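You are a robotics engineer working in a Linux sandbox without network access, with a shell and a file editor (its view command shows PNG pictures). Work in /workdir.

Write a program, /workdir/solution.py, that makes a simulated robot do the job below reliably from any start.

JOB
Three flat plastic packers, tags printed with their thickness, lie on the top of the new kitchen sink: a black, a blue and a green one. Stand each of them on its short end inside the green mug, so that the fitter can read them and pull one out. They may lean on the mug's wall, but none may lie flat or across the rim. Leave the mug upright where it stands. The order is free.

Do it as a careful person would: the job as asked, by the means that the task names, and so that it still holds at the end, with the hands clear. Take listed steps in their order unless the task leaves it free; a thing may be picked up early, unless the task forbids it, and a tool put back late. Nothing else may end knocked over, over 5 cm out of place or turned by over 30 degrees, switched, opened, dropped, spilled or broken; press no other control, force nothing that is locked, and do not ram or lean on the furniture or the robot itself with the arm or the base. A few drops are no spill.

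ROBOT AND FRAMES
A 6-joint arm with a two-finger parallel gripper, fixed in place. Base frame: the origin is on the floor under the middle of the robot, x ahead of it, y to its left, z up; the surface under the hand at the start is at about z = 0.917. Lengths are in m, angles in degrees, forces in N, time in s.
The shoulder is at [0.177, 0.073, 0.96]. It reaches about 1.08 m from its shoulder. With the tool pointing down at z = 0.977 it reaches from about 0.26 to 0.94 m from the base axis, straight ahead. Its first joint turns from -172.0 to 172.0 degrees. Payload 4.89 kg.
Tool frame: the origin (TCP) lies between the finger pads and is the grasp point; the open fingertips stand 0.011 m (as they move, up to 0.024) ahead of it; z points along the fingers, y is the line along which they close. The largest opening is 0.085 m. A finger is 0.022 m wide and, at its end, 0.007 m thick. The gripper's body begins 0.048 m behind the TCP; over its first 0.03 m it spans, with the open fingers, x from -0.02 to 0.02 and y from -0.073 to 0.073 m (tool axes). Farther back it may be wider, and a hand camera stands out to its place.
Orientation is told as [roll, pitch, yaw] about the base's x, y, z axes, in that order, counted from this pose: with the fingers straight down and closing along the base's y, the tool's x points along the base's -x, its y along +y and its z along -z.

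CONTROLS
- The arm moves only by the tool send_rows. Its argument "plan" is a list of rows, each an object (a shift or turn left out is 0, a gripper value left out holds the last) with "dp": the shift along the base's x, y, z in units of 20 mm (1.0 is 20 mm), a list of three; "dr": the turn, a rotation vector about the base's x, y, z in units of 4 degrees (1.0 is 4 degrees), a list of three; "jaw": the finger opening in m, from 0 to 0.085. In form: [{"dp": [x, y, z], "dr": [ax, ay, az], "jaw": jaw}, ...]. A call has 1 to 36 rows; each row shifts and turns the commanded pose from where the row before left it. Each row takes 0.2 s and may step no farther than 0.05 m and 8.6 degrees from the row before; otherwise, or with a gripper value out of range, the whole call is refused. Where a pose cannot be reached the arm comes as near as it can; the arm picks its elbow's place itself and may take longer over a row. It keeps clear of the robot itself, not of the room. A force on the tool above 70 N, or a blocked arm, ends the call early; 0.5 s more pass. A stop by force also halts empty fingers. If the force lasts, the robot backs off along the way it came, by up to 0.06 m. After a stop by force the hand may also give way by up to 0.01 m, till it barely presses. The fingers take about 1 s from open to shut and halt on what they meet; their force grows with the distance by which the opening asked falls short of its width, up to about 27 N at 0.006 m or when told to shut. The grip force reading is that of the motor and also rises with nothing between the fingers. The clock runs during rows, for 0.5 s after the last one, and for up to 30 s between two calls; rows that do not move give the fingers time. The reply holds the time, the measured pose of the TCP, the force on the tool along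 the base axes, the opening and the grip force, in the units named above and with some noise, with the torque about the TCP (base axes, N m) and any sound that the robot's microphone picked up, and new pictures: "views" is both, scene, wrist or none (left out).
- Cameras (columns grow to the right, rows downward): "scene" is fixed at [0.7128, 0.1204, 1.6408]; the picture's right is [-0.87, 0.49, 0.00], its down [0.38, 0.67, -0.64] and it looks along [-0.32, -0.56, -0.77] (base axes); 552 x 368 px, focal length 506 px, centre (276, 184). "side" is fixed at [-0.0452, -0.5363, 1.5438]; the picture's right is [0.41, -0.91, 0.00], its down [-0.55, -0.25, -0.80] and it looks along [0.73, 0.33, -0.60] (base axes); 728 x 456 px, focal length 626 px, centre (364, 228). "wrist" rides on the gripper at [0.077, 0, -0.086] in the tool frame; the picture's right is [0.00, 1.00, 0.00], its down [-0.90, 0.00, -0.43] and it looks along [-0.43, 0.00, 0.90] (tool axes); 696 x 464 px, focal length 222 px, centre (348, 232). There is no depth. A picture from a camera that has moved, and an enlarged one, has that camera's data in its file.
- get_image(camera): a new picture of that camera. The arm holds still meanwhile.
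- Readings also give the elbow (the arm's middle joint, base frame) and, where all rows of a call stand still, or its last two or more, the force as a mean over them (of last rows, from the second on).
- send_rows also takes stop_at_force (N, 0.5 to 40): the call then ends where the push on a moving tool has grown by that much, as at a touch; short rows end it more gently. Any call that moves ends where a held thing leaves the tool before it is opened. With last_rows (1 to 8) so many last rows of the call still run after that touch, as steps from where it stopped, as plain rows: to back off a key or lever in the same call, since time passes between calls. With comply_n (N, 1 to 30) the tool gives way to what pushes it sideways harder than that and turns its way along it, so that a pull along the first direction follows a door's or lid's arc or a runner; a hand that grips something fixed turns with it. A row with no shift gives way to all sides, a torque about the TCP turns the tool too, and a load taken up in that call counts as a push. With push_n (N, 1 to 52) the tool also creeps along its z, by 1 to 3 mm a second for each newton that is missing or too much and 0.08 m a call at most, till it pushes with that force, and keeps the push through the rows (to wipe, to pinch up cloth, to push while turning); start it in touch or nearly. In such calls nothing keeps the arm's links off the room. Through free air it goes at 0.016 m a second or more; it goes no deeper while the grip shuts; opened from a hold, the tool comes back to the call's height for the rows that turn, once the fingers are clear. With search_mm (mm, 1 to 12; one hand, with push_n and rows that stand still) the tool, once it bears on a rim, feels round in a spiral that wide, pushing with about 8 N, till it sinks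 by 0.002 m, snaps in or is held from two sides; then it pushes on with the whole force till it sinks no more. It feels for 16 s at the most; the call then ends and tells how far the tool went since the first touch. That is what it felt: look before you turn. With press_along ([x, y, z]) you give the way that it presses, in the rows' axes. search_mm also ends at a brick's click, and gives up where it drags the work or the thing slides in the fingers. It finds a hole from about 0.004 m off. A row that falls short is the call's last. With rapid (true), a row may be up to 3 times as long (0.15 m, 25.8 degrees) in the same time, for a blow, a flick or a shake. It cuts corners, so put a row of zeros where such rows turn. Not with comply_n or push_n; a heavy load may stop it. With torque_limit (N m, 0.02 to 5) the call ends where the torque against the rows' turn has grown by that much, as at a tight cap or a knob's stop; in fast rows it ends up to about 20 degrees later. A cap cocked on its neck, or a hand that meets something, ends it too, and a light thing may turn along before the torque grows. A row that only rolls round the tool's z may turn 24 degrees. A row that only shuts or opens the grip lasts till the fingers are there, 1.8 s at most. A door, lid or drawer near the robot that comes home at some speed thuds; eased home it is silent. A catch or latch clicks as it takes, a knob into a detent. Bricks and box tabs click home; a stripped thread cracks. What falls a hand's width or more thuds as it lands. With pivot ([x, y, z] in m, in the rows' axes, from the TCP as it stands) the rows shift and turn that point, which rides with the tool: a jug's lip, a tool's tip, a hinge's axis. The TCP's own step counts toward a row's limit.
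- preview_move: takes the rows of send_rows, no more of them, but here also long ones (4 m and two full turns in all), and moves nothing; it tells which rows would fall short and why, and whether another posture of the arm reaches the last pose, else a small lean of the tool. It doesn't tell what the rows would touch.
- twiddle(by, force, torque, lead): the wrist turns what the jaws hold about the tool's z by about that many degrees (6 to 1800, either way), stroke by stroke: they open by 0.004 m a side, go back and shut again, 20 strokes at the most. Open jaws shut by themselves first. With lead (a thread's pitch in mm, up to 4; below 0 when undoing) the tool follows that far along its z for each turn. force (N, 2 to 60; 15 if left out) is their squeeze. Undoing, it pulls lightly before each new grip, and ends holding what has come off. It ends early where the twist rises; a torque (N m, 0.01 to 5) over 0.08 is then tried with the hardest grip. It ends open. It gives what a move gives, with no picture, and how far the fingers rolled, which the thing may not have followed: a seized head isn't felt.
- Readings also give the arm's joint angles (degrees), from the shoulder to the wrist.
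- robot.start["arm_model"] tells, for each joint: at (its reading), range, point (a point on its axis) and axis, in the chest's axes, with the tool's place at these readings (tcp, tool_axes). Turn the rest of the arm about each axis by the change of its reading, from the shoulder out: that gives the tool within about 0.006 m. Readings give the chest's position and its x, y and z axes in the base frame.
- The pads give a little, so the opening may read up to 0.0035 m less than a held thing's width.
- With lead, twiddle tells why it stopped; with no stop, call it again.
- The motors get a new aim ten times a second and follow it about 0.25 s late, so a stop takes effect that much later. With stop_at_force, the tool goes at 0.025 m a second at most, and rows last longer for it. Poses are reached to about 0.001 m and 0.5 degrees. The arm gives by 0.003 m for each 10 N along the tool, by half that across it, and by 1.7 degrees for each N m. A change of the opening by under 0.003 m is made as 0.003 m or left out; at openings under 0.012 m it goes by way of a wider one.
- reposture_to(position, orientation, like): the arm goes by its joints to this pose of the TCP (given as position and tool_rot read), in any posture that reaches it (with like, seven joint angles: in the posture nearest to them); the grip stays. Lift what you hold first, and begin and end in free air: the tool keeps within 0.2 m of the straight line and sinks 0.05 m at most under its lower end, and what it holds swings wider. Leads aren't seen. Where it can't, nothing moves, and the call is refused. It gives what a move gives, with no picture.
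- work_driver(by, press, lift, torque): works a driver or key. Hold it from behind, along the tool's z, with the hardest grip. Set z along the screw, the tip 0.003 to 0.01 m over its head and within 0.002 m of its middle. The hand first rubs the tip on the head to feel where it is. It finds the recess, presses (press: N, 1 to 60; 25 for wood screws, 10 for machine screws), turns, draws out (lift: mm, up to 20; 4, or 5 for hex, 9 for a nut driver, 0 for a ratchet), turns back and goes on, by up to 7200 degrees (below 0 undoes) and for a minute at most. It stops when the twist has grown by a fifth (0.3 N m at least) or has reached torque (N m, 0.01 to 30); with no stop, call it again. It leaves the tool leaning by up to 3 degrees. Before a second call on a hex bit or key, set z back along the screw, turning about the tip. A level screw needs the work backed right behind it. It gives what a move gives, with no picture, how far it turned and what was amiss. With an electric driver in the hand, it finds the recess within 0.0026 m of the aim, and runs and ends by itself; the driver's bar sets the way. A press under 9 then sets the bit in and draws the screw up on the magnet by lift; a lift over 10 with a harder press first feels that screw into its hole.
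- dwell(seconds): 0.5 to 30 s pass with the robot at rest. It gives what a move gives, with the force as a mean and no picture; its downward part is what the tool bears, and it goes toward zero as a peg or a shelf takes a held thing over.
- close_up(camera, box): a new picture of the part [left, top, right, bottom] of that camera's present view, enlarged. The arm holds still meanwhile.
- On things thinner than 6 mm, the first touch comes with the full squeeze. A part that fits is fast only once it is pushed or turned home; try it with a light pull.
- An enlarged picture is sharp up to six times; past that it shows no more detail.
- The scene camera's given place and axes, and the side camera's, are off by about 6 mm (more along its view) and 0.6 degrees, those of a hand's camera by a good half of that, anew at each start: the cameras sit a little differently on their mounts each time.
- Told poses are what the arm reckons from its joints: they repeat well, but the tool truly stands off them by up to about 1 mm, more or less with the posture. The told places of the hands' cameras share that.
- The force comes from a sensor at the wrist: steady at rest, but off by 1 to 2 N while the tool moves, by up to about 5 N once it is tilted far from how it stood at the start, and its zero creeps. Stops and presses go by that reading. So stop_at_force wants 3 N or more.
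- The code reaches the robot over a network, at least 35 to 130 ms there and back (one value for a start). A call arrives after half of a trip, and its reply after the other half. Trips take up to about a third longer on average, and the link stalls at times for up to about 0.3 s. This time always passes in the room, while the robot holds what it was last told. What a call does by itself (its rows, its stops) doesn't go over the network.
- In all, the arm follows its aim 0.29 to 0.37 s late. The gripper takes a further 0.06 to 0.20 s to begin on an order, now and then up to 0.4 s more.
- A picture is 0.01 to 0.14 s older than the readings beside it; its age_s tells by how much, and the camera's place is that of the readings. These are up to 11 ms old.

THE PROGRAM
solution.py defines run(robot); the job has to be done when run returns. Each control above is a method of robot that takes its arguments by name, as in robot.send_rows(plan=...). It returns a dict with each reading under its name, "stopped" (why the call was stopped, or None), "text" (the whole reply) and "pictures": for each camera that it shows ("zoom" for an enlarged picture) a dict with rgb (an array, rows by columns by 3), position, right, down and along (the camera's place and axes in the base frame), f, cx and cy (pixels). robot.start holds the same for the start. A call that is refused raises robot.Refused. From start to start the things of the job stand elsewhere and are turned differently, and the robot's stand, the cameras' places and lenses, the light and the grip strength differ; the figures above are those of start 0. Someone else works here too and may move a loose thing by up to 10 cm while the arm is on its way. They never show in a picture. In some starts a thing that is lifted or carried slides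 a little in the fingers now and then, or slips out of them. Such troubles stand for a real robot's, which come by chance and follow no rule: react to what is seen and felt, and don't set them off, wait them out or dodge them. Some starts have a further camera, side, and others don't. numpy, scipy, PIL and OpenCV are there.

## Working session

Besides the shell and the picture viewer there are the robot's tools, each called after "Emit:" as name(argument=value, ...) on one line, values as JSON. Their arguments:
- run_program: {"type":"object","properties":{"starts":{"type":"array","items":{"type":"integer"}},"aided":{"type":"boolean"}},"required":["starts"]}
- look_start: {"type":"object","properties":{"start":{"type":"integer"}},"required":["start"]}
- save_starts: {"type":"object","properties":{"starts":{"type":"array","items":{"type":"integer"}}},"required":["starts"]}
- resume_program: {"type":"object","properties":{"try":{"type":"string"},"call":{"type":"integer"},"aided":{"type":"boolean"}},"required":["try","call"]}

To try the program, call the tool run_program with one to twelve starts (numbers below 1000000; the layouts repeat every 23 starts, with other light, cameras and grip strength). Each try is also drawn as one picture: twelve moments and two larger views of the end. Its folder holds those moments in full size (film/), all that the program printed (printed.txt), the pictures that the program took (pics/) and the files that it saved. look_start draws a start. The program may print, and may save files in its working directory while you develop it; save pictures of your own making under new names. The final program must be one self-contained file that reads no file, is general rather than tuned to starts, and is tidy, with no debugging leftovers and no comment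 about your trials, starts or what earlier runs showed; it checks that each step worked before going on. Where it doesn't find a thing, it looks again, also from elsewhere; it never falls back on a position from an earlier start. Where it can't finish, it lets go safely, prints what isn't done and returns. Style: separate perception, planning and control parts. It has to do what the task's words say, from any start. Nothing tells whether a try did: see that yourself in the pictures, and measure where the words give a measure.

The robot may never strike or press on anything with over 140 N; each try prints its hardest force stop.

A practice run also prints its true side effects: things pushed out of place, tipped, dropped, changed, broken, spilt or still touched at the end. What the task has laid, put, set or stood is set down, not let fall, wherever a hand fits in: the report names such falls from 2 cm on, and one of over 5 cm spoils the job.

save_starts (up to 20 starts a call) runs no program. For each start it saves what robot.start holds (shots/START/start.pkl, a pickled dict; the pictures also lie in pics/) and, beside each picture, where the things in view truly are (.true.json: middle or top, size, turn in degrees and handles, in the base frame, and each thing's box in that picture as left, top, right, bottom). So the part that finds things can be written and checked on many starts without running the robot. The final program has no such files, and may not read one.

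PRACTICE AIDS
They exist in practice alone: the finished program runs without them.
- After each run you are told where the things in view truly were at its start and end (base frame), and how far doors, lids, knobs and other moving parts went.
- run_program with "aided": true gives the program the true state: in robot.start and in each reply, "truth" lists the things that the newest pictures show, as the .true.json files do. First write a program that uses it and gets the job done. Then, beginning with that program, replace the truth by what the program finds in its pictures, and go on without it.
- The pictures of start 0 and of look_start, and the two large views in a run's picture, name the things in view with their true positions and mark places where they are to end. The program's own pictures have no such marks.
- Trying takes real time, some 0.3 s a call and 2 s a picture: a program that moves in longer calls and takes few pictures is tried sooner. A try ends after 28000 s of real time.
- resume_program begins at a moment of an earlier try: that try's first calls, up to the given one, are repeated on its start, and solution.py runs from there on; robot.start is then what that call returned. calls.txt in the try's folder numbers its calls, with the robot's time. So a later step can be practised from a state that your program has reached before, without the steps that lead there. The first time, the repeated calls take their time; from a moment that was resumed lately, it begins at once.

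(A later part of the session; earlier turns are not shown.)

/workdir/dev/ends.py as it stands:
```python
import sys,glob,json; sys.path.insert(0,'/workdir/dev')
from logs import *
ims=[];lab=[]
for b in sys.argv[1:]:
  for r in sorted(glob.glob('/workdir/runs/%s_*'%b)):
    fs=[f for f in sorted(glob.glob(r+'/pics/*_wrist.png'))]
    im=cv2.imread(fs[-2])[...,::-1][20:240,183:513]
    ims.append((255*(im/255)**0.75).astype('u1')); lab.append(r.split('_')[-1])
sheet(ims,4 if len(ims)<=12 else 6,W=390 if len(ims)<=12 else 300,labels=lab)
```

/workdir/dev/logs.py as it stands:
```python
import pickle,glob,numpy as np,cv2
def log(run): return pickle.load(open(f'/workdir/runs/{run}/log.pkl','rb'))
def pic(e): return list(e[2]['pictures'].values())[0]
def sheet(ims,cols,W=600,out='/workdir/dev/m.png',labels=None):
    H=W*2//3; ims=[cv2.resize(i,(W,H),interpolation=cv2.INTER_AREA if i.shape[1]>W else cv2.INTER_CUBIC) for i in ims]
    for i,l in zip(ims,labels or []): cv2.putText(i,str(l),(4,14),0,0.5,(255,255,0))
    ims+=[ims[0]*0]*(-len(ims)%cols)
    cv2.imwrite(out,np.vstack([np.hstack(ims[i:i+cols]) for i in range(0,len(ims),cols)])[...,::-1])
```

View /workdir/dev/m2.png

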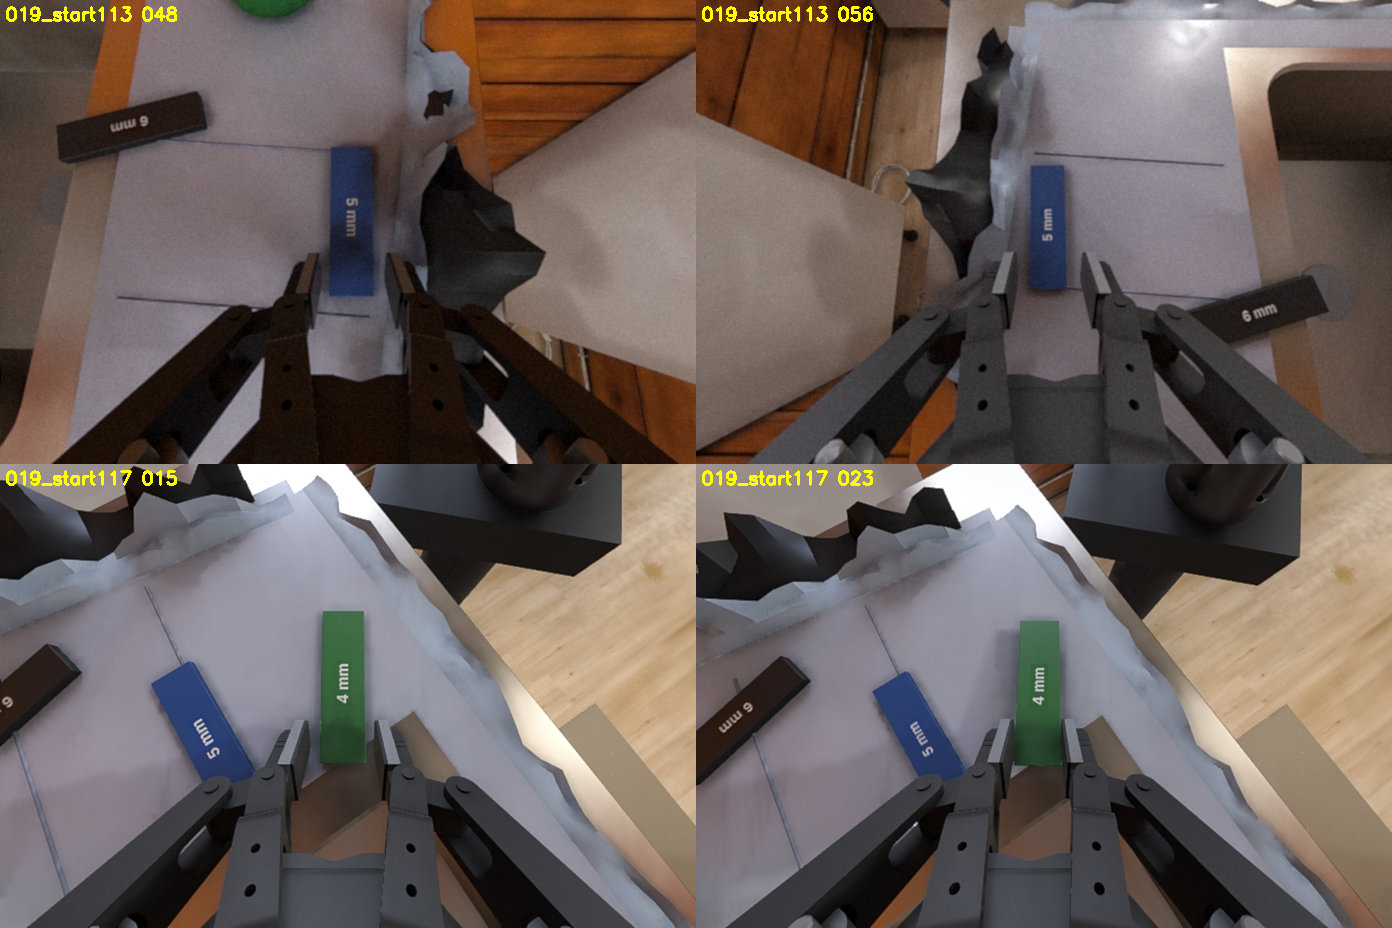

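View /workdir/runs/019_start117/film.png

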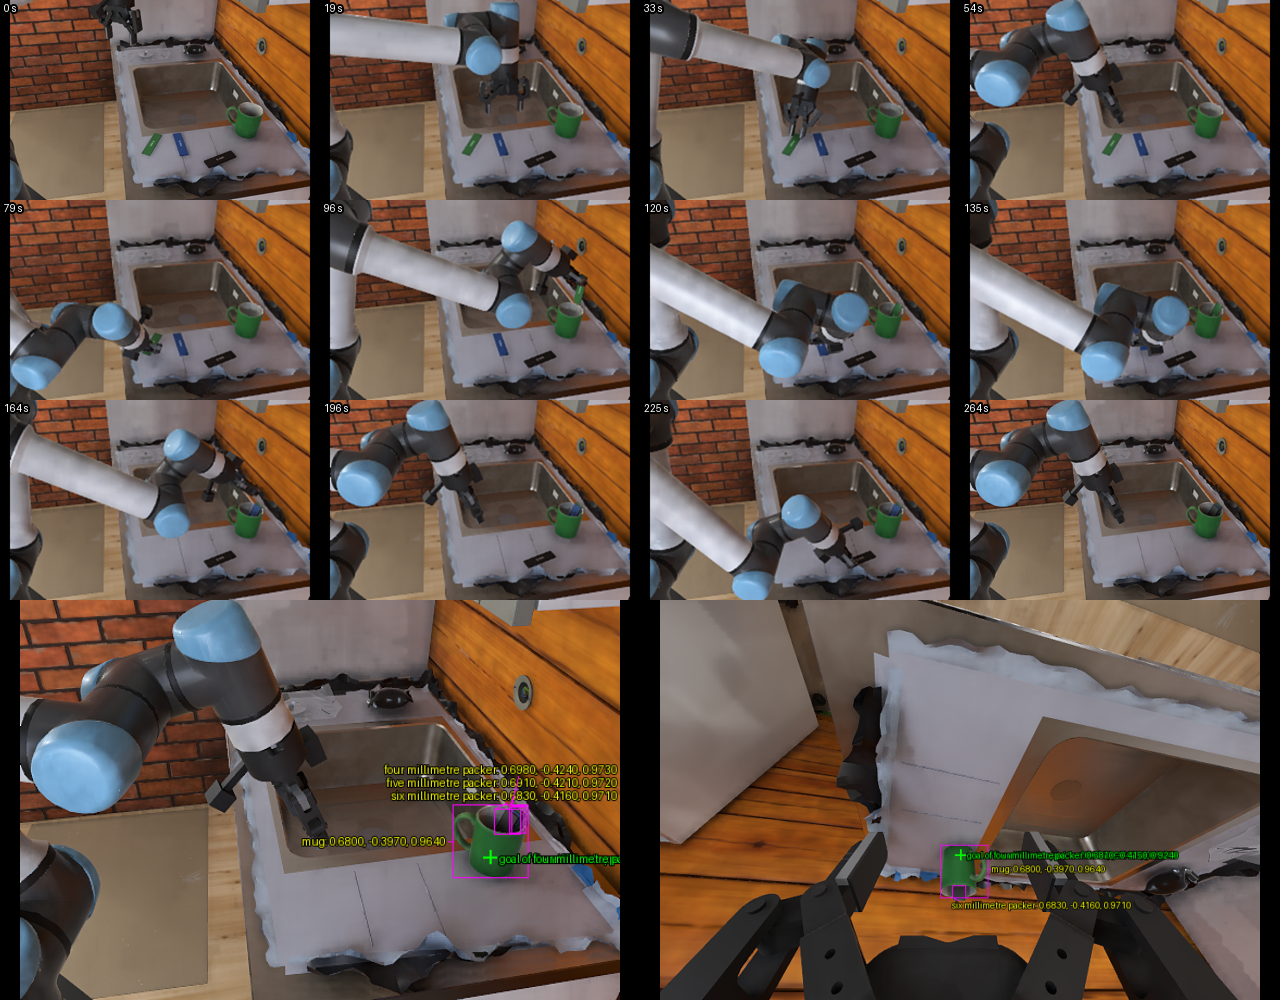

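Emit:
run_program(starts=[124,125,126,127,128,129,130,131,132,133,134,135])

```text
start 124: the program ran to its end; ended at 256 s after 124 calls; force stops 0; side effects: none; picture: runs/020_start124/film.png
truly, at the start (base frame, m): six millimetre packer middle [0.572, -0.384, 0.92], turned -66.0 degrees; mug2 top [0.706, -0.454, 0.924], turned -75.0 degrees; five millimetre packer middle [0.518, -0.307, 0.919], turned 55.0 degrees; four millimetre packer middle [0.497, -0.409, 0.919], turned 136.0 degrees
truly, at the end (base frame, m): six millimetre packer middle [0.716, -0.46, 0.973], turned 149.0 degrees; mug2 top [0.706, -0.454, 0.924], turned -75.0 degrees; five millimetre packer middle [0.723, -0.465, 0.973], turned 150.0 degrees; four millimetre packer middle [0.708, -0.457, 0.972], turned -31.0 degrees; mug middle [0.71, -0.471, 0.964], turned -75.0 degrees
Setback (green): a fingertip came down on something
Setback (green): a fingertip came down on something
Setback (green): it slipped out of the fingers
All three packers stand in the mug.

start 125: the program ran to its end; ended at 210 s after 93 calls; force stops 0; side effects: none; picture: runs/020_start125/film.png
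truly, at the start (base frame, m): six millimetre packer middle [0.665, -0.472, 0.92], turned 169.0 degrees; five millimetre packer middle [0.523, -0.429, 0.919], turned 30.0 degrees; four millimetre packer middle [0.416, -0.366, 0.919], turned -34.0 degrees
truly, at the end (base frame, m): six millimetre packer middle [0.635, -0.592, 0.972], turned -42.0 degrees; five millimetre packer middle [0.641, -0.598, 0.972], turned -42.0 degrees; four millimetre packer middle [0.646, -0.601, 0.972], turned -42.0 degrees; mug middle [0.623, -0.574, 0.964], turned 124.0 degrees
All three packers stand in the mug.

start 126: the program ran to its end; ended at 195 s after 94 calls; force stops 0; side effects: none; picture: runs/020_start126/film.png
truly, at the start (base frame, m): six millimetre packer middle [0.484, -0.328, 0.92], turned -46.0 degrees; mug2 top [0.608, -0.438, 0.924], turned -151.0 degrees; five millimetre packer middle [0.538, -0.242, 0.919], turned 3.0 degrees; four millimetre packer middle [0.385, -0.282, 0.919], turned 134.0 degrees
truly, at the end (base frame, m): six millimetre packer middle [0.611, -0.439, 0.972], turned 146.0 degrees; mug2 top [0.608, -0.438, 0.924], turned -151.0 degrees; five millimetre packer middle [0.617, -0.446, 0.972], turned -34.0 degrees; four millimetre packer middle [0.625, -0.45, 0.973], turned 145.0 degrees; mug middle [0.593, -0.447, 0.964], turned -151.0 degrees
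Setback (blue): it is not where it was
All three packers stand in the mug.

start 127: the program ran to its end; ended at 177 s after 81 calls; force stops 0; side effects: none; picture: runs/020_start127/film.png
truly, at the start (base frame, m): six millimetre packer middle [0.576, -0.452, 0.92], turned -117.0 degrees; mug2 top [0.775, -0.489, 0.924], turned -114.0 degrees; five millimetre packer middle [0.672, -0.382, 0.919], turned -148.0 degrees; four millimetre packer middle [0.552, -0.316, 0.919], turned 59.0 degrees
truly, at the end (base frame, m): six millimetre packer middle [0.778, -0.49, 0.971], turned 145.0 degrees; mug2 top [0.775, -0.489, 0.924], turned -114.0 degrees; five millimetre packer middle [0.786, -0.495, 0.972], turned -35.0 degrees; four millimetre packer middle [0.791, -0.499, 0.973], turned 145.0 degrees; mug middle [0.768, -0.505, 0.964], turned -114.0 degrees
All three packers stand in the mug.

start 128: the program ran to its end; ended at 167 s after 82 calls; force stops 0; side effects: none; picture: runs/020_start128/film.png
truly, at the start (base frame, m): six millimetre packer middle [0.549, -0.384, 0.92], turned 67.0 degrees; five millimetre packer middle [0.405, -0.333, 0.919], turned -30.0 degrees; four millimetre packer middle [0.434, -0.257, 0.919], turned 2.0 degrees; mug middle [0.629, -0.459, 0.964], turned -56.0 degrees
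truly, at the end (base frame, m): six millimetre packer middle [0.622, -0.445, 0.971], turned -33.0 degrees; mug2 top [0.62, -0.444, 0.924], turned -56.0 degrees; five millimetre packer middle [0.631, -0.451, 0.972], turned 147.0 degrees; four millimetre packer middle [0.635, -0.455, 0.973], turned -32.0 degrees; mug middle [0.629, -0.459, 0.964], turned -56.0 degrees
All three packers stand in the mug.

start 129: the program ran to its end; ended at 169 s after 81 calls; force stops 0; side effects: none; picture: runs/020_start129/film.png
truly, at the start (base frame, m): six millimetre packer middle [0.595, -0.392, 0.92], turned 42.0 degrees; mug2 top [0.702, -0.522, 0.924], turned -26.0 degrees; five millimetre packer middle [0.554, -0.315, 0.919], turned -47.0 degrees; four millimetre packer middle [0.438, -0.292, 0.919], turned -73.0 degrees
truly, at the end (base frame, m): six millimetre packer middle [0.704, -0.525, 0.972], turned -36.0 degrees; mug2 top [0.702, -0.522, 0.924], turned -26.0 degrees; five millimetre packer middle [0.712, -0.529, 0.972], turned -36.0 degrees; four millimetre packer middle [0.718, -0.534, 0.973], turned -35.0 degrees; mug middle [0.718, -0.53, 0.964], turned -26.0 degrees
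All three packers stand in the mug.

start 130: the program ran to its end; ended at 185 s after 87 calls; force stops 0; side effects: none; picture: runs/020_start130/film.png
truly, at the start (base frame, m): six millimetre packer middle [0.571, -0.383, 0.92], turned 174.0 degrees; mug2 top [0.8, -0.504, 0.924], turned -145.0 degrees; five millimetre packer middle [0.606, -0.491, 0.919], turned -134.0 degrees; four millimetre packer middle [0.466, -0.322, 0.919], turned 164.0 degrees
truly, at the end (base frame, m): six millimetre packer middle [0.803, -0.506, 0.972], turned 142.0 degrees; mug2 top [0.8, -0.504, 0.924], turned -145.0 degrees; five millimetre packer middle [0.81, -0.512, 0.972], turned 142.0 degrees; four millimetre packer middle [0.815, -0.516, 0.973], turned 140.0 degrees; mug middle [0.785, -0.514, 0.964], turned -145.0 degrees
Setback (green): it is not where it was
All three packers stand in the mug.

start 131: the program ran to its end; ended at 210 s after 100 calls; force stops 0; side effects: none; picture: runs/020_start131/film.png
truly, at the start (base frame, m): six millimetre packer middle [0.615, -0.288, 0.92], turned -92.0 degrees; mug2 top [0.644, -0.447, 0.924], turned 83.0 degrees; five millimetre packer middle [0.581, -0.199, 0.919], turned -139.0 degrees; four millimetre packer middle [0.472, -0.27, 0.919], turned 134.0 degrees
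truly, at the end (base frame, m): six millimetre packer middle [0.649, -0.45, 0.972], turned 143.0 degrees; mug2 top [0.644, -0.447, 0.924], turned 83.0 degrees; five millimetre packer middle [0.654, -0.455, 0.972], turned 143.0 degrees; four millimetre packer middle [0.659, -0.459, 0.973], turned 143.0 degrees; mug middle [0.647, -0.43, 0.964], turned 83.0 degrees
Setback (blue): stopped in row 22: the held thing left the tool; the commanded pose is now the measured one
All three packers stand in the mug.

start 132: the program ran to its end; ended at 184 s after 87 calls; force stops 0; side effects: none; picture: runs/020_start132/film.png
truly, at the start (base frame, m): six millimetre packer middle [0.541, -0.479, 0.92], turned 114.0 degrees; mug2 top [0.644, -0.583, 0.924], turned 61.0 degrees; five millimetre packer middle [0.462, -0.39, 0.919], turned -148.0 degrees; four millimetre packer middle [0.487, -0.298, 0.919], turned 140.0 degrees
truly, at the end (base frame, m): six millimetre packer middle [0.645, -0.584, 0.971], turned -41.0 degrees; mug2 top [0.644, -0.583, 0.924], turned 61.0 degrees; five millimetre packer middle [0.653, -0.59, 0.972], turned 139.0 degrees; four millimetre packer middle [0.657, -0.595, 0.972], turned 138.0 degrees; mug middle [0.652, -0.567, 0.964], turned 61.0 degrees
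Setback (green): it is not where it was
All three packers stand in the mug.

start 133: the program ran to its end; ended at 164 s after 81 calls; force stops 0; side effects: none; picture: runs/020_start133/film.png
truly, at the start (base frame, m): six millimetre packer middle [0.524, -0.401, 0.92], turned -136.0 degrees; mug2 top [0.717, -0.468, 0.924], turned -153.0 degrees; five millimetre packer middle [0.474, -0.336, 0.919], turned 32.0 degrees; four millimetre packer middle [0.475, -0.258, 0.919], turned 28.0 degrees; mug middle [0.701, -0.476, 0.964], turned -153.0 degrees
truly, at the end (base frame, m): six millimetre packer middle [0.719, -0.468, 0.971], turned 152.0 degrees; mug2 top [0.717, -0.468, 0.924], turned -153.0 degrees; five millimetre packer middle [0.728, -0.473, 0.972], turned -29.0 degrees; four millimetre packer middle [0.734, -0.478, 0.973], turned 152.0 degrees; mug middle [0.701, -0.476, 0.964], turned -153.0 degrees
All three packers stand in the mug.

start 134: the program ran to its end; ended at 238 s after 107 calls; force stops 0; side effects: none; picture: runs/020_start134/film.png
truly, at the start (base frame, m): six millimetre packer middle [0.615, -0.306, 0.92], turned -34.0 degrees; mug2 top [0.74, -0.423, 0.924], turned 125.0 degrees; five millimetre packer middle [0.605, -0.451, 0.919], turned -171.0 degrees; four millimetre packer middle [0.527, -0.358, 0.919], turned 62.0 degrees; mug middle [0.729, -0.408, 0.964], turned 125.0 degrees
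truly, at the end (base frame, m): six millimetre packer middle [0.743, -0.425, 0.972], turned 149.0 degrees; mug2 top [0.74, -0.423, 0.924], turned 125.0 degrees; five millimetre packer middle [0.749, -0.428, 0.972], turned -31.0 degrees; four millimetre packer middle [0.755, -0.432, 0.972], turned -30.0 degrees; mug middle [0.729, -0.408, 0.964], turned 125.0 degrees
Setback (green): it is not where it was
Setback (blue): it slipped out of the fingers
All three packers stand in the mug.

start 135: the program ran to its end; ended at 171 s after 81 calls; force stops 0; side effects: none; picture: runs/020_start135/film.png
truly, at the start (base frame, m): six millimetre packer middle [0.654, -0.36, 0.92], turned -134.0 degrees; mug2 top [0.646, -0.519, 0.924], turned 60.0 degrees; five millimetre packer middle [0.514, -0.357, 0.919], turned 55.0 degrees; four millimetre packer middle [0.44, -0.273, 0.919], turned 161.0 degrees
truly, at the end (base frame, m): six millimetre packer middle [0.648, -0.52, 0.971], turned 139.0 degrees; mug2 top [0.646, -0.519, 0.924], turned 60.0 degrees; five millimetre packer middle [0.655, -0.527, 0.972], turned -41.0 degrees; four millimetre packer middle [0.661, -0.53, 0.972], turned 138.0 degrees; mug middle [0.655, -0.503, 0.964], turned 60.0 degrees
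All three packers stand in the mug.
```

```bash
cd /workdir && python3 dev/ends.py 020 && cut -c1-100 runs/020_start124/calls.txt | head -50 | tr '\n' ';' && ls runs/020_start124/pics | grep png | tr '\n' ' '
```

```text
1 6.6 s send_rows;2 6.7 s get_image;3 12.7 s send_rows;4 12.8 s get_image;5 20.0 s send_rows;6 20.0 s get_image;7 25.6 s send_rows;8 25.6 s get_image;9 26.9 s send_rows;10 28.5 s send_rows;11 29.6 s dwell;12 30.6 s dwell;13 32.1 s send_rows;14 39.2 s send_rows;15 39.3 s get_image;16 40.6 s send_rows;17 42.4 s send_rows;18 43.4 s dwell;19 44.4 s dwell;20 46.0 s send_rows;21 50.0 s send_rows;22 50.1 s get_image;23 52.2 s send_rows;24 54.6 s send_rows;25 54.6 s get_image;26 58.0 s send_rows;27 59.0 s dwell;28 60.2 s send_rows;29 62.2 s send_rows;30 63.2 s dwell;31 65.0 s send_rows;32 65.0 s get_image;33 71.4 s send_rows;34 71.5 s get_image;35 75.0 s send_rows;36 75.1 s get_image;37 76.5 s send_rows;38 82.6 s send_rows;39 85.5 s send_rows;40 86.6 s send_rows;41 87.7 s dwell;42 89.8 s send_rows;43 91.7 s send_rows;44 91.8 s get_image;45 100.4 s send_rows;46 103.1 s send_rows;47 103.2 s get_image;48 104.4 s send_rows;49 106.7 s send_rows;50 106.8 s get_image;000_scene.png 000_side.png 000_wrist.png 003_wrist.png 006_wrist.png 009_wrist.png 012_wrist.png 021_wrist.png 030_wrist.png 033_wrist.png 042_wrist.png 045_wrist.png 047_wrist.png 058_wrist.png 062_wrist.png 066_wrist.png 074_wrist.png 078_wrist.png 080_wrist.png 090_wrist.png 092_wrist.png 100_wrist.png 102_wrist.png 105_wrist.png 108_wrist.png 121_wrist.png 123_wrist.png 126_wrist.png 129_wrist.png 137_wrist.png 139_wrist.png 142_wrist.png 151_wrist.png 153_wrist.png 
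```

View /workdir/dev/m.png

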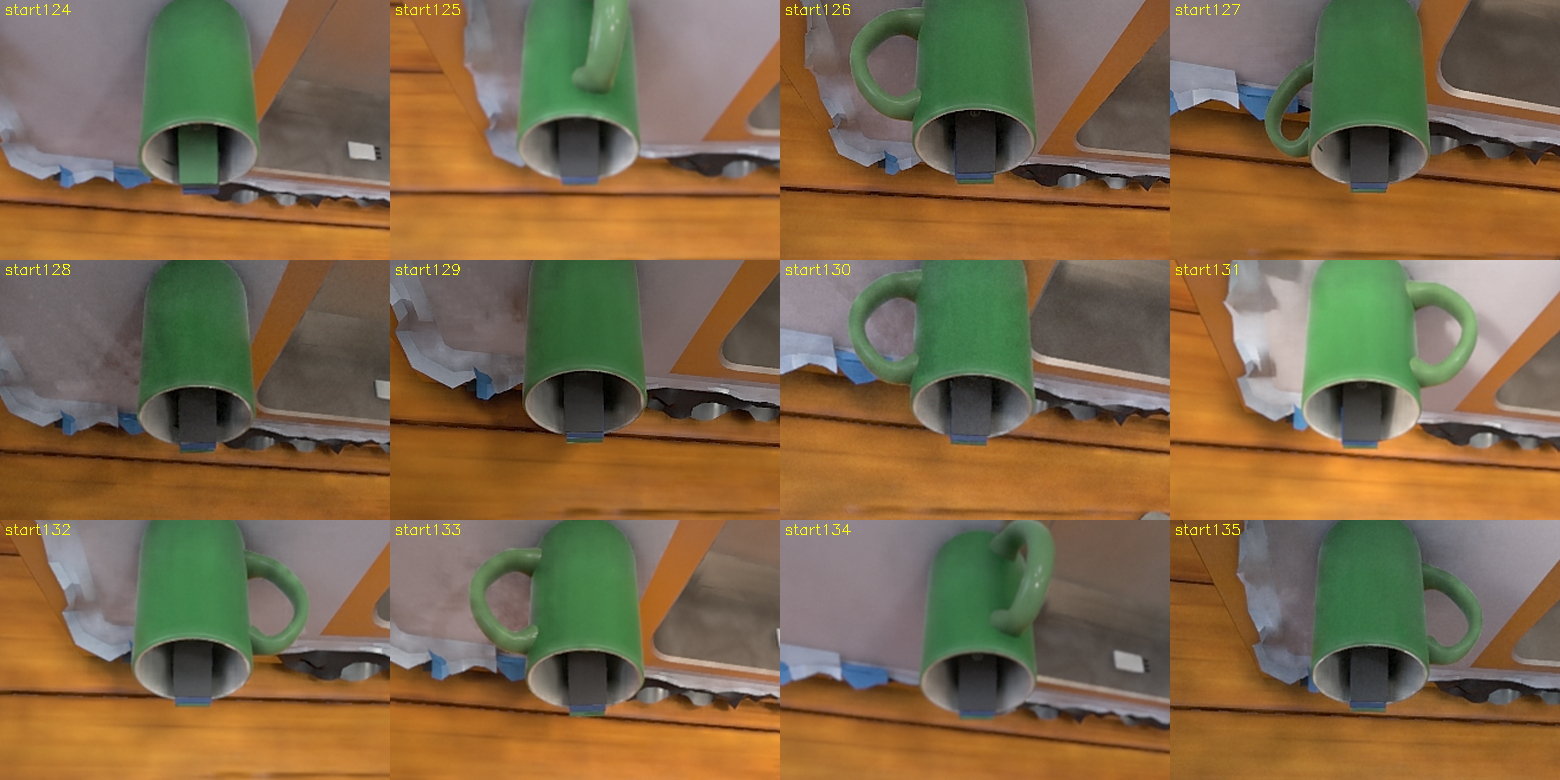

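View /workdir/runs/020_start124/film.png

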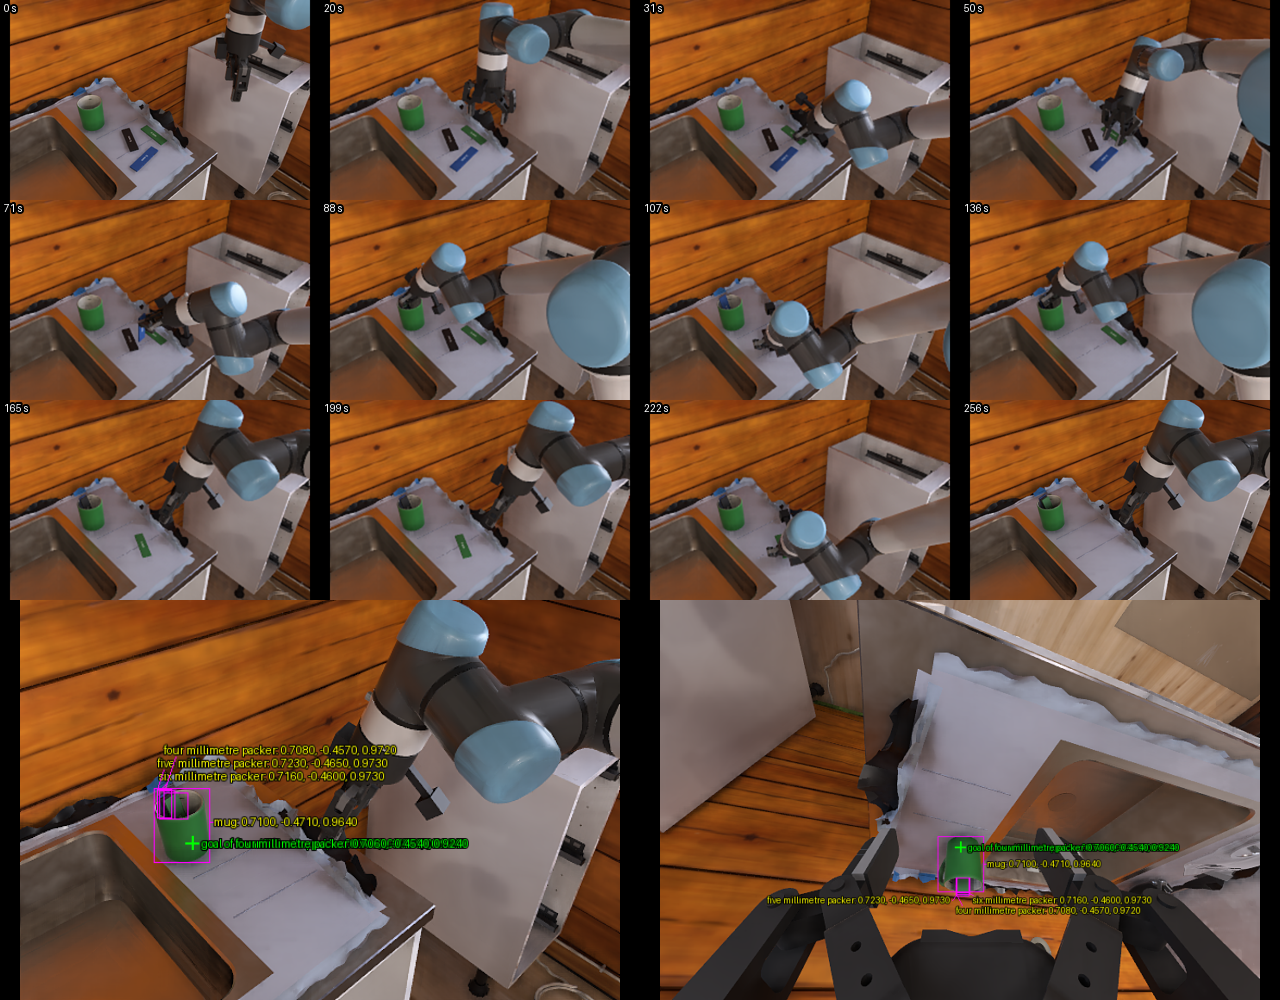

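Emit:
run_program(starts=[136,137,138,139,140,141,142,143,144,145,146,147])

```text
start 136: the program ran to its end; ended at 176 s after 82 calls; force stops 0; side effects: none; picture: runs/021_start136/film.png
truly, at the start (base frame, m): six millimetre packer middle [0.655, -0.346, 0.92], turned 61.0 degrees; mug2 top [0.683, -0.503, 0.924], turned -119.0 degrees; five millimetre packer middle [0.499, -0.411, 0.919], turned 136.0 degrees; four millimetre packer middle [0.483, -0.231, 0.919], turned -100.0 degrees
truly, at the end (base frame, m): six millimetre packer middle [0.685, -0.505, 0.972], turned -36.0 degrees; mug2 top [0.683, -0.503, 0.924], turned -119.0 degrees; five millimetre packer middle [0.692, -0.51, 0.972], turned -34.0 degrees; four millimetre packer middle [0.7, -0.514, 0.973], turned -34.0 degrees; mug middle [0.674, -0.519, 0.964], turned -119.0 degrees
All three packers stand in the mug.

start 137: the program ran to its end; ended at 175 s after 81 calls; force stops 0; side effects: none; picture: runs/021_start137/film.png
truly, at the start (base frame, m): six millimetre packer middle [0.57, -0.532, 0.92], turned 158.0 degrees; mug2 top [0.702, -0.489, 0.924], turned -67.0 degrees; five millimetre packer middle [0.414, -0.346, 0.919], turned 137.0 degrees; four millimetre packer middle [0.486, -0.271, 0.919], turned -178.0 degrees; mug middle [0.708, -0.506, 0.964], turned -67.0 degrees
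truly, at the end (base frame, m): six millimetre packer middle [0.703, -0.491, 0.971], turned -31.0 degrees; mug2 top [0.702, -0.489, 0.924], turned -67.0 degrees; five millimetre packer middle [0.711, -0.496, 0.972], turned 149.0 degrees; four millimetre packer middle [0.719, -0.499, 0.973], turned -31.0 degrees; mug middle [0.708, -0.506, 0.964], turned -67.0 degrees
All three packers stand in the mug.

start 138: the program ran to its end; ended at 168 s after 81 calls; force stops 0; side effects: none; picture: runs/021_start138/film.png
truly, at the start (base frame, m): six millimetre packer middle [0.569, -0.427, 0.92], turned -168.0 degrees; five millimetre packer middle [0.463, -0.362, 0.919], turned -40.0 degrees; four millimetre packer middle [0.565, -0.265, 0.919], turned 140.0 degrees
truly, at the end (base frame, m): six millimetre packer middle [0.693, -0.462, 0.972], turned -33.0 degrees; mug2 top [0.691, -0.462, 0.924], turned 27.0 degrees; five millimetre packer middle [0.7, -0.467, 0.972], turned -35.0 degrees; four millimetre packer middle [0.707, -0.473, 0.973], turned 145.0 degrees; mug middle [0.707, -0.453, 0.964], turned 27.0 degrees
All three packers stand in the mug.

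start 139: the program ran to its end; ended at 230 s after 106 calls; force stops 0; side effects: none; picture: runs/021_start139/film.png
truly, at the start (base frame, m): six millimetre packer middle [0.552, -0.522, 0.92], turned -124.0 degrees; mug2 top [0.663, -0.43, 0.924], turned -23.0 degrees; five millimetre packer middle [0.46, -0.358, 0.919], turned -36.0 degrees; four millimetre packer middle [0.518, -0.297, 0.919], turned 137.0 degrees; mug middle [0.679, -0.438, 0.964], turned -23.0 degrees
truly, at the end (base frame, m): six millimetre packer middle [0.664, -0.43, 0.971], turned 152.0 degrees; mug2 top [0.663, -0.43, 0.924], turned -23.0 degrees; five millimetre packer middle [0.67, -0.436, 0.972], turned -28.0 degrees; four millimetre packer middle [0.68, -0.439, 0.973], turned -26.0 degrees; mug middle [0.679, -0.438, 0.964], turned -23.0 degrees
Setback (blue): it is not where it was
All three packers stand in the mug.

start 140: the program ran to its end; ended at 172 s after 81 calls; force stops 0; side effects: none; picture: runs/021_start140/film.png
truly, at the start (base frame, m): six millimetre packer middle [0.514, -0.397, 0.92], turned -30.0 degrees; mug2 top [0.681, -0.415, 0.924], turned 95.0 degrees; five millimetre packer middle [0.501, -0.264, 0.919], turned -135.0 degrees; four millimetre packer middle [0.45, -0.189, 0.919], turned -168.0 degrees; mug middle [0.68, -0.397, 0.964], turned 95.0 degrees
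truly, at the end (base frame, m): six millimetre packer middle [0.683, -0.416, 0.971], turned 148.0 degrees; mug2 top [0.681, -0.415, 0.924], turned 94.0 degrees; five millimetre packer middle [0.691, -0.422, 0.972], turned -32.0 degrees; four millimetre packer middle [0.698, -0.425, 0.973], turned 147.0 degrees; mug middle [0.68, -0.397, 0.964], turned 94.0 degrees
All three packers stand in the mug.

start 141: the program ran to its end; ended at 175 s after 81 calls; force stops 0; side effects: none; picture: runs/021_start141/film.png
truly, at the start (base frame, m): six millimetre packer middle [0.532, -0.286, 0.92], turned 130.0 degrees; mug2 top [0.617, -0.512, 0.924], turned -36.0 degrees; five millimetre packer middle [0.487, -0.343, 0.919], turned 103.0 degrees; four millimetre packer middle [0.518, -0.208, 0.919], turned 140.0 degrees
truly, at the end (base frame, m): six millimetre packer middle [0.619, -0.515, 0.972], turned 140.0 degrees; mug2 top [0.617, -0.512, 0.924], turned -36.0 degrees; five millimetre packer middle [0.626, -0.521, 0.972], turned -40.0 degrees; four millimetre packer middle [0.631, -0.525, 0.973], turned 140.0 degrees; mug middle [0.631, -0.522, 0.964], turned -36.0 degrees
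All three packers stand in the mug.

start 142: the program ran to its end; ended at 185 s after 88 calls; force stops 0; side effects: none; picture: runs/021_start142/film.png
truly, at the start (base frame, m): six millimetre packer middle [0.404, -0.299, 0.92], turned -126.0 degrees; mug2 top [0.621, -0.434, 0.924], turned 174.0 degrees; five millimetre packer middle [0.439, -0.371, 0.919], turned -154.0 degrees; four millimetre packer middle [0.514, -0.257, 0.919], turned 139.0 degrees
truly, at the end (base frame, m): six millimetre packer middle [0.622, -0.436, 0.971], turned 145.0 degrees; mug2 top [0.621, -0.434, 0.924], turned 174.0 degrees; five millimetre packer middle [0.632, -0.44, 0.972], turned -36.0 degrees; four millimetre packer middle [0.637, -0.446, 0.973], turned 143.0 degrees; mug middle [0.603, -0.432, 0.964], turned 174.0 degrees
Setback (blue): it is not where it was
All three packers stand in the mug.

start 143: the program ran to its end; ended at 212 s after 92 calls; force stops 0; side effects: none; picture: runs/021_start143/film.png
truly, at the start (base frame, m): six millimetre packer middle [0.574, -0.413, 0.92], turned -43.0 degrees; mug2 top [0.654, -0.515, 0.924], turned -102.0 degrees; five millimetre packer middle [0.714, -0.399, 0.919], turned 119.0 degrees; four millimetre packer middle [0.595, -0.344, 0.919], turned 140.0 degrees; mug middle [0.65, -0.533, 0.964], turned -102.0 degrees
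truly, at the end (base frame, m): six millimetre packer middle [0.656, -0.517, 0.971], turned 141.0 degrees; mug2 top [0.654, -0.515, 0.924], turned -102.0 degrees; five millimetre packer middle [0.664, -0.523, 0.972], turned -39.0 degrees; four millimetre packer middle [0.669, -0.528, 0.973], turned 142.0 degrees; mug middle [0.65, -0.533, 0.964], turned -102.0 degrees
Setback (green): it is not where it was
All three packers stand in the mug.

start 144: the program ran to its end; ended at 206 s after 100 calls; force stops 0; side effects: none; picture: runs/021_start144/film.png
truly, at the start (base frame, m): six millimetre packer middle [0.559, -0.445, 0.92], turned -167.0 degrees; mug2 top [0.656, -0.559, 0.924], turned 9.0 degrees; five millimetre packer middle [0.544, -0.315, 0.919], turned 12.0 degrees; four millimetre packer middle [0.408, -0.337, 0.919], turned -14.0 degrees
truly, at the end (base frame, m): six millimetre packer middle [0.659, -0.562, 0.972], turned -41.0 degrees; mug2 top [0.656, -0.559, 0.924], turned 9.0 degrees; five millimetre packer middle [0.666, -0.567, 0.972], turned 139.0 degrees; four millimetre packer middle [0.671, -0.571, 0.973], turned -42.0 degrees; mug middle [0.673, -0.556, 0.964], turned 9.0 degrees
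Setback (green): stopped in row 7: the held thing left the tool; the commanded pose is now the measured one
All three packers stand in the mug.

start 145: the program ran to its end; ended at 230 s after 105 calls; force stops 0; side effects: none; picture: runs/021_start145/film.png
truly, at the start (base frame, m): six millimetre packer middle [0.758, -0.43, 0.92], turned -73.0 degrees; mug2 top [0.592, -0.503, 0.924], turned -59.0 degrees; five millimetre packer middle [0.569, -0.31, 0.919], turned 47.0 degrees; four millimetre packer middle [0.46, -0.298, 0.919], turned 158.0 degrees; mug middle [0.601, -0.518, 0.964], turned -59.0 degrees
truly, at the end (base frame, m): six millimetre packer middle [0.594, -0.504, 0.971], turned 139.0 degrees; mug2 top [0.592, -0.503, 0.924], turned -59.0 degrees; five millimetre packer middle [0.601, -0.511, 0.972], turned 139.0 degrees; four millimetre packer middle [0.606, -0.515, 0.973], turned 140.0 degrees; mug middle [0.601, -0.518, 0.964], turned -59.0 degrees
Setback (green): it slipped out of the fingers
All three packers stand in the mug.

start 146: the program ran to its end; ended at 179 s after 87 calls; force stops 0; side effects: none; picture: runs/021_start146/film.png
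truly, at the start (base frame, m): six millimetre packer middle [0.645, -0.407, 0.92], turned 130.0 degrees; mug2 top [0.763, -0.501, 0.924], turned -111.0 degrees; five millimetre packer middle [0.579, -0.266, 0.919], turned -86.0 degrees; four millimetre packer middle [0.479, -0.25, 0.919], turned -145.0 degrees; mug middle [0.757, -0.518, 0.964], turned -111.0 degrees
truly, at the end (base frame, m): six millimetre packer middle [0.765, -0.505, 0.972], turned -32.0 degrees; mug2 top [0.763, -0.5, 0.924], turned -111.0 degrees; five millimetre packer middle [0.774, -0.507, 0.972], turned -32.0 degrees; four millimetre packer middle [0.78, -0.51, 0.972], turned 148.0 degrees; mug middle [0.757, -0.517, 0.964], turned -111.0 degrees
Setback (green): it is not where it was
All three packers stand in the mug.

start 147: the program ran to its end; ended at 267 s after 124 calls; force stops 0; side effects: none; picture: runs/021_start147/film.png
truly, at the start (base frame, m): six millimetre packer middle [0.572, -0.384, 0.92], turned -66.0 degrees; mug2 top [0.706, -0.454, 0.924], turned -75.0 degrees; five millimetre packer middle [0.518, -0.307, 0.919], turned 55.0 degrees; four millimetre packer middle [0.497, -0.409, 0.919], turned 136.0 degrees
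truly, at the end (base frame, m): six millimetre packer middle [0.716, -0.459, 0.973], turned 149.0 degrees; mug2 top [0.706, -0.454, 0.924], turned -75.0 degrees; five millimetre packer middle [0.723, -0.464, 0.973], turned 150.0 degrees; four millimetre packer middle [0.708, -0.455, 0.971], turned -31.0 degrees; mug middle [0.71, -0.471, 0.964], turned -75.0 degrees
Setback (green): a fingertip came down on something
Setback (green): a fingertip came down on something
Setback (black): it slipped out of the fingers
All three packers stand in the mug.
```

```bash
cd /workdir && python3 dev/ends.py 021
for d in runs/018_* runs/019_* runs/02[01]_*; do cmp -s $d/solution.py solution.py || echo "differs $d"; done
echo tries: $(ls -d runs/018_* runs/019_* runs/02[01]_* | wc -l)
for p in "slipped out|left the tool" "fingertip came down" "not where it was" "no clear way" "askew|did not get hold|does not"; do echo "$p: $(cat runs/018_*/printed.txt runs/019_*/printed.txt runs/02[01]_*/printed.txt | grep -cE "$p") times in $(grep -lE "$p" runs/018_*/printed.txt runs/019_*/printed.txt runs/02[01]_*/printed.txt | wc -l) tries"; done
cat runs/018_*/printed.txt runs/019_*/printed.txt runs/02[01]_*/printed.txt | sed 's/(.*):/:/; s/row [0-9]*/row N/' | sort | uniq -c
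grep -nE "open\(|truth|pickle|imwrite|np\.load|print\(" solution.py
```

```text
tries: 48
slipped out|left the tool: 15 times in 14 tries
fingertip came down: 5 times in 3 tries
not where it was: 18 times in 18 tries
no clear way: 1 times in 1 tries
askew|did not get hold|does not: 0 times in 0 tries
     48 All three packers stand in the mug.
      5 Setback : a fingertip came down on something
     18 Setback : it is not where it was
      9 Setback : it slipped out of the fingers
      6 Setback : stopped in row N: the held thing left the tool; the commanded pose is now the measured one
      1 Setback : there is no clear way for the arm
1598:                print(f"Setback ({subject}): {setback}")
1607:    print(f"Not seen standing in the mug: {', '.join(left)}" if left
```

View /workdir/dev/m.png

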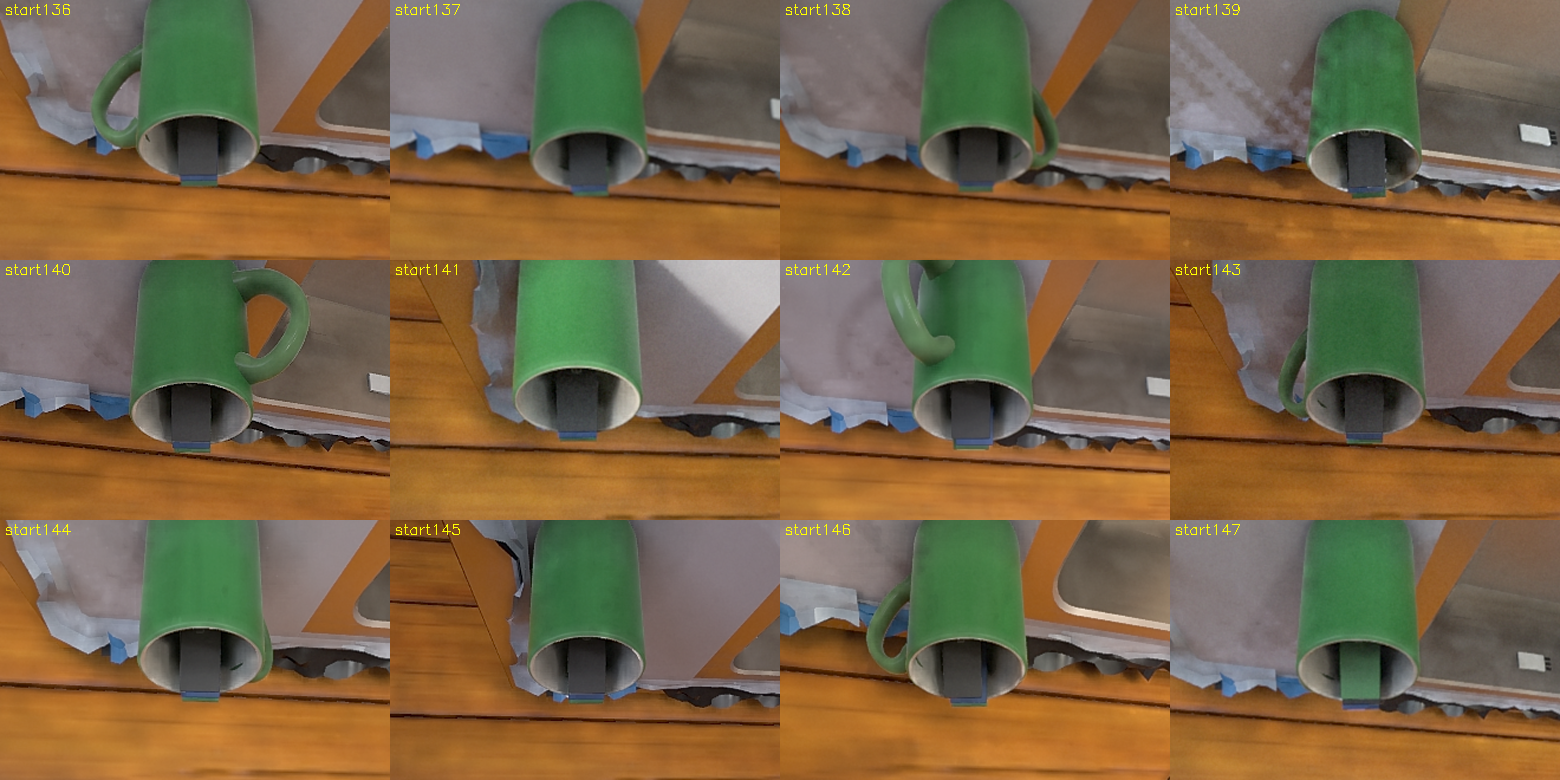

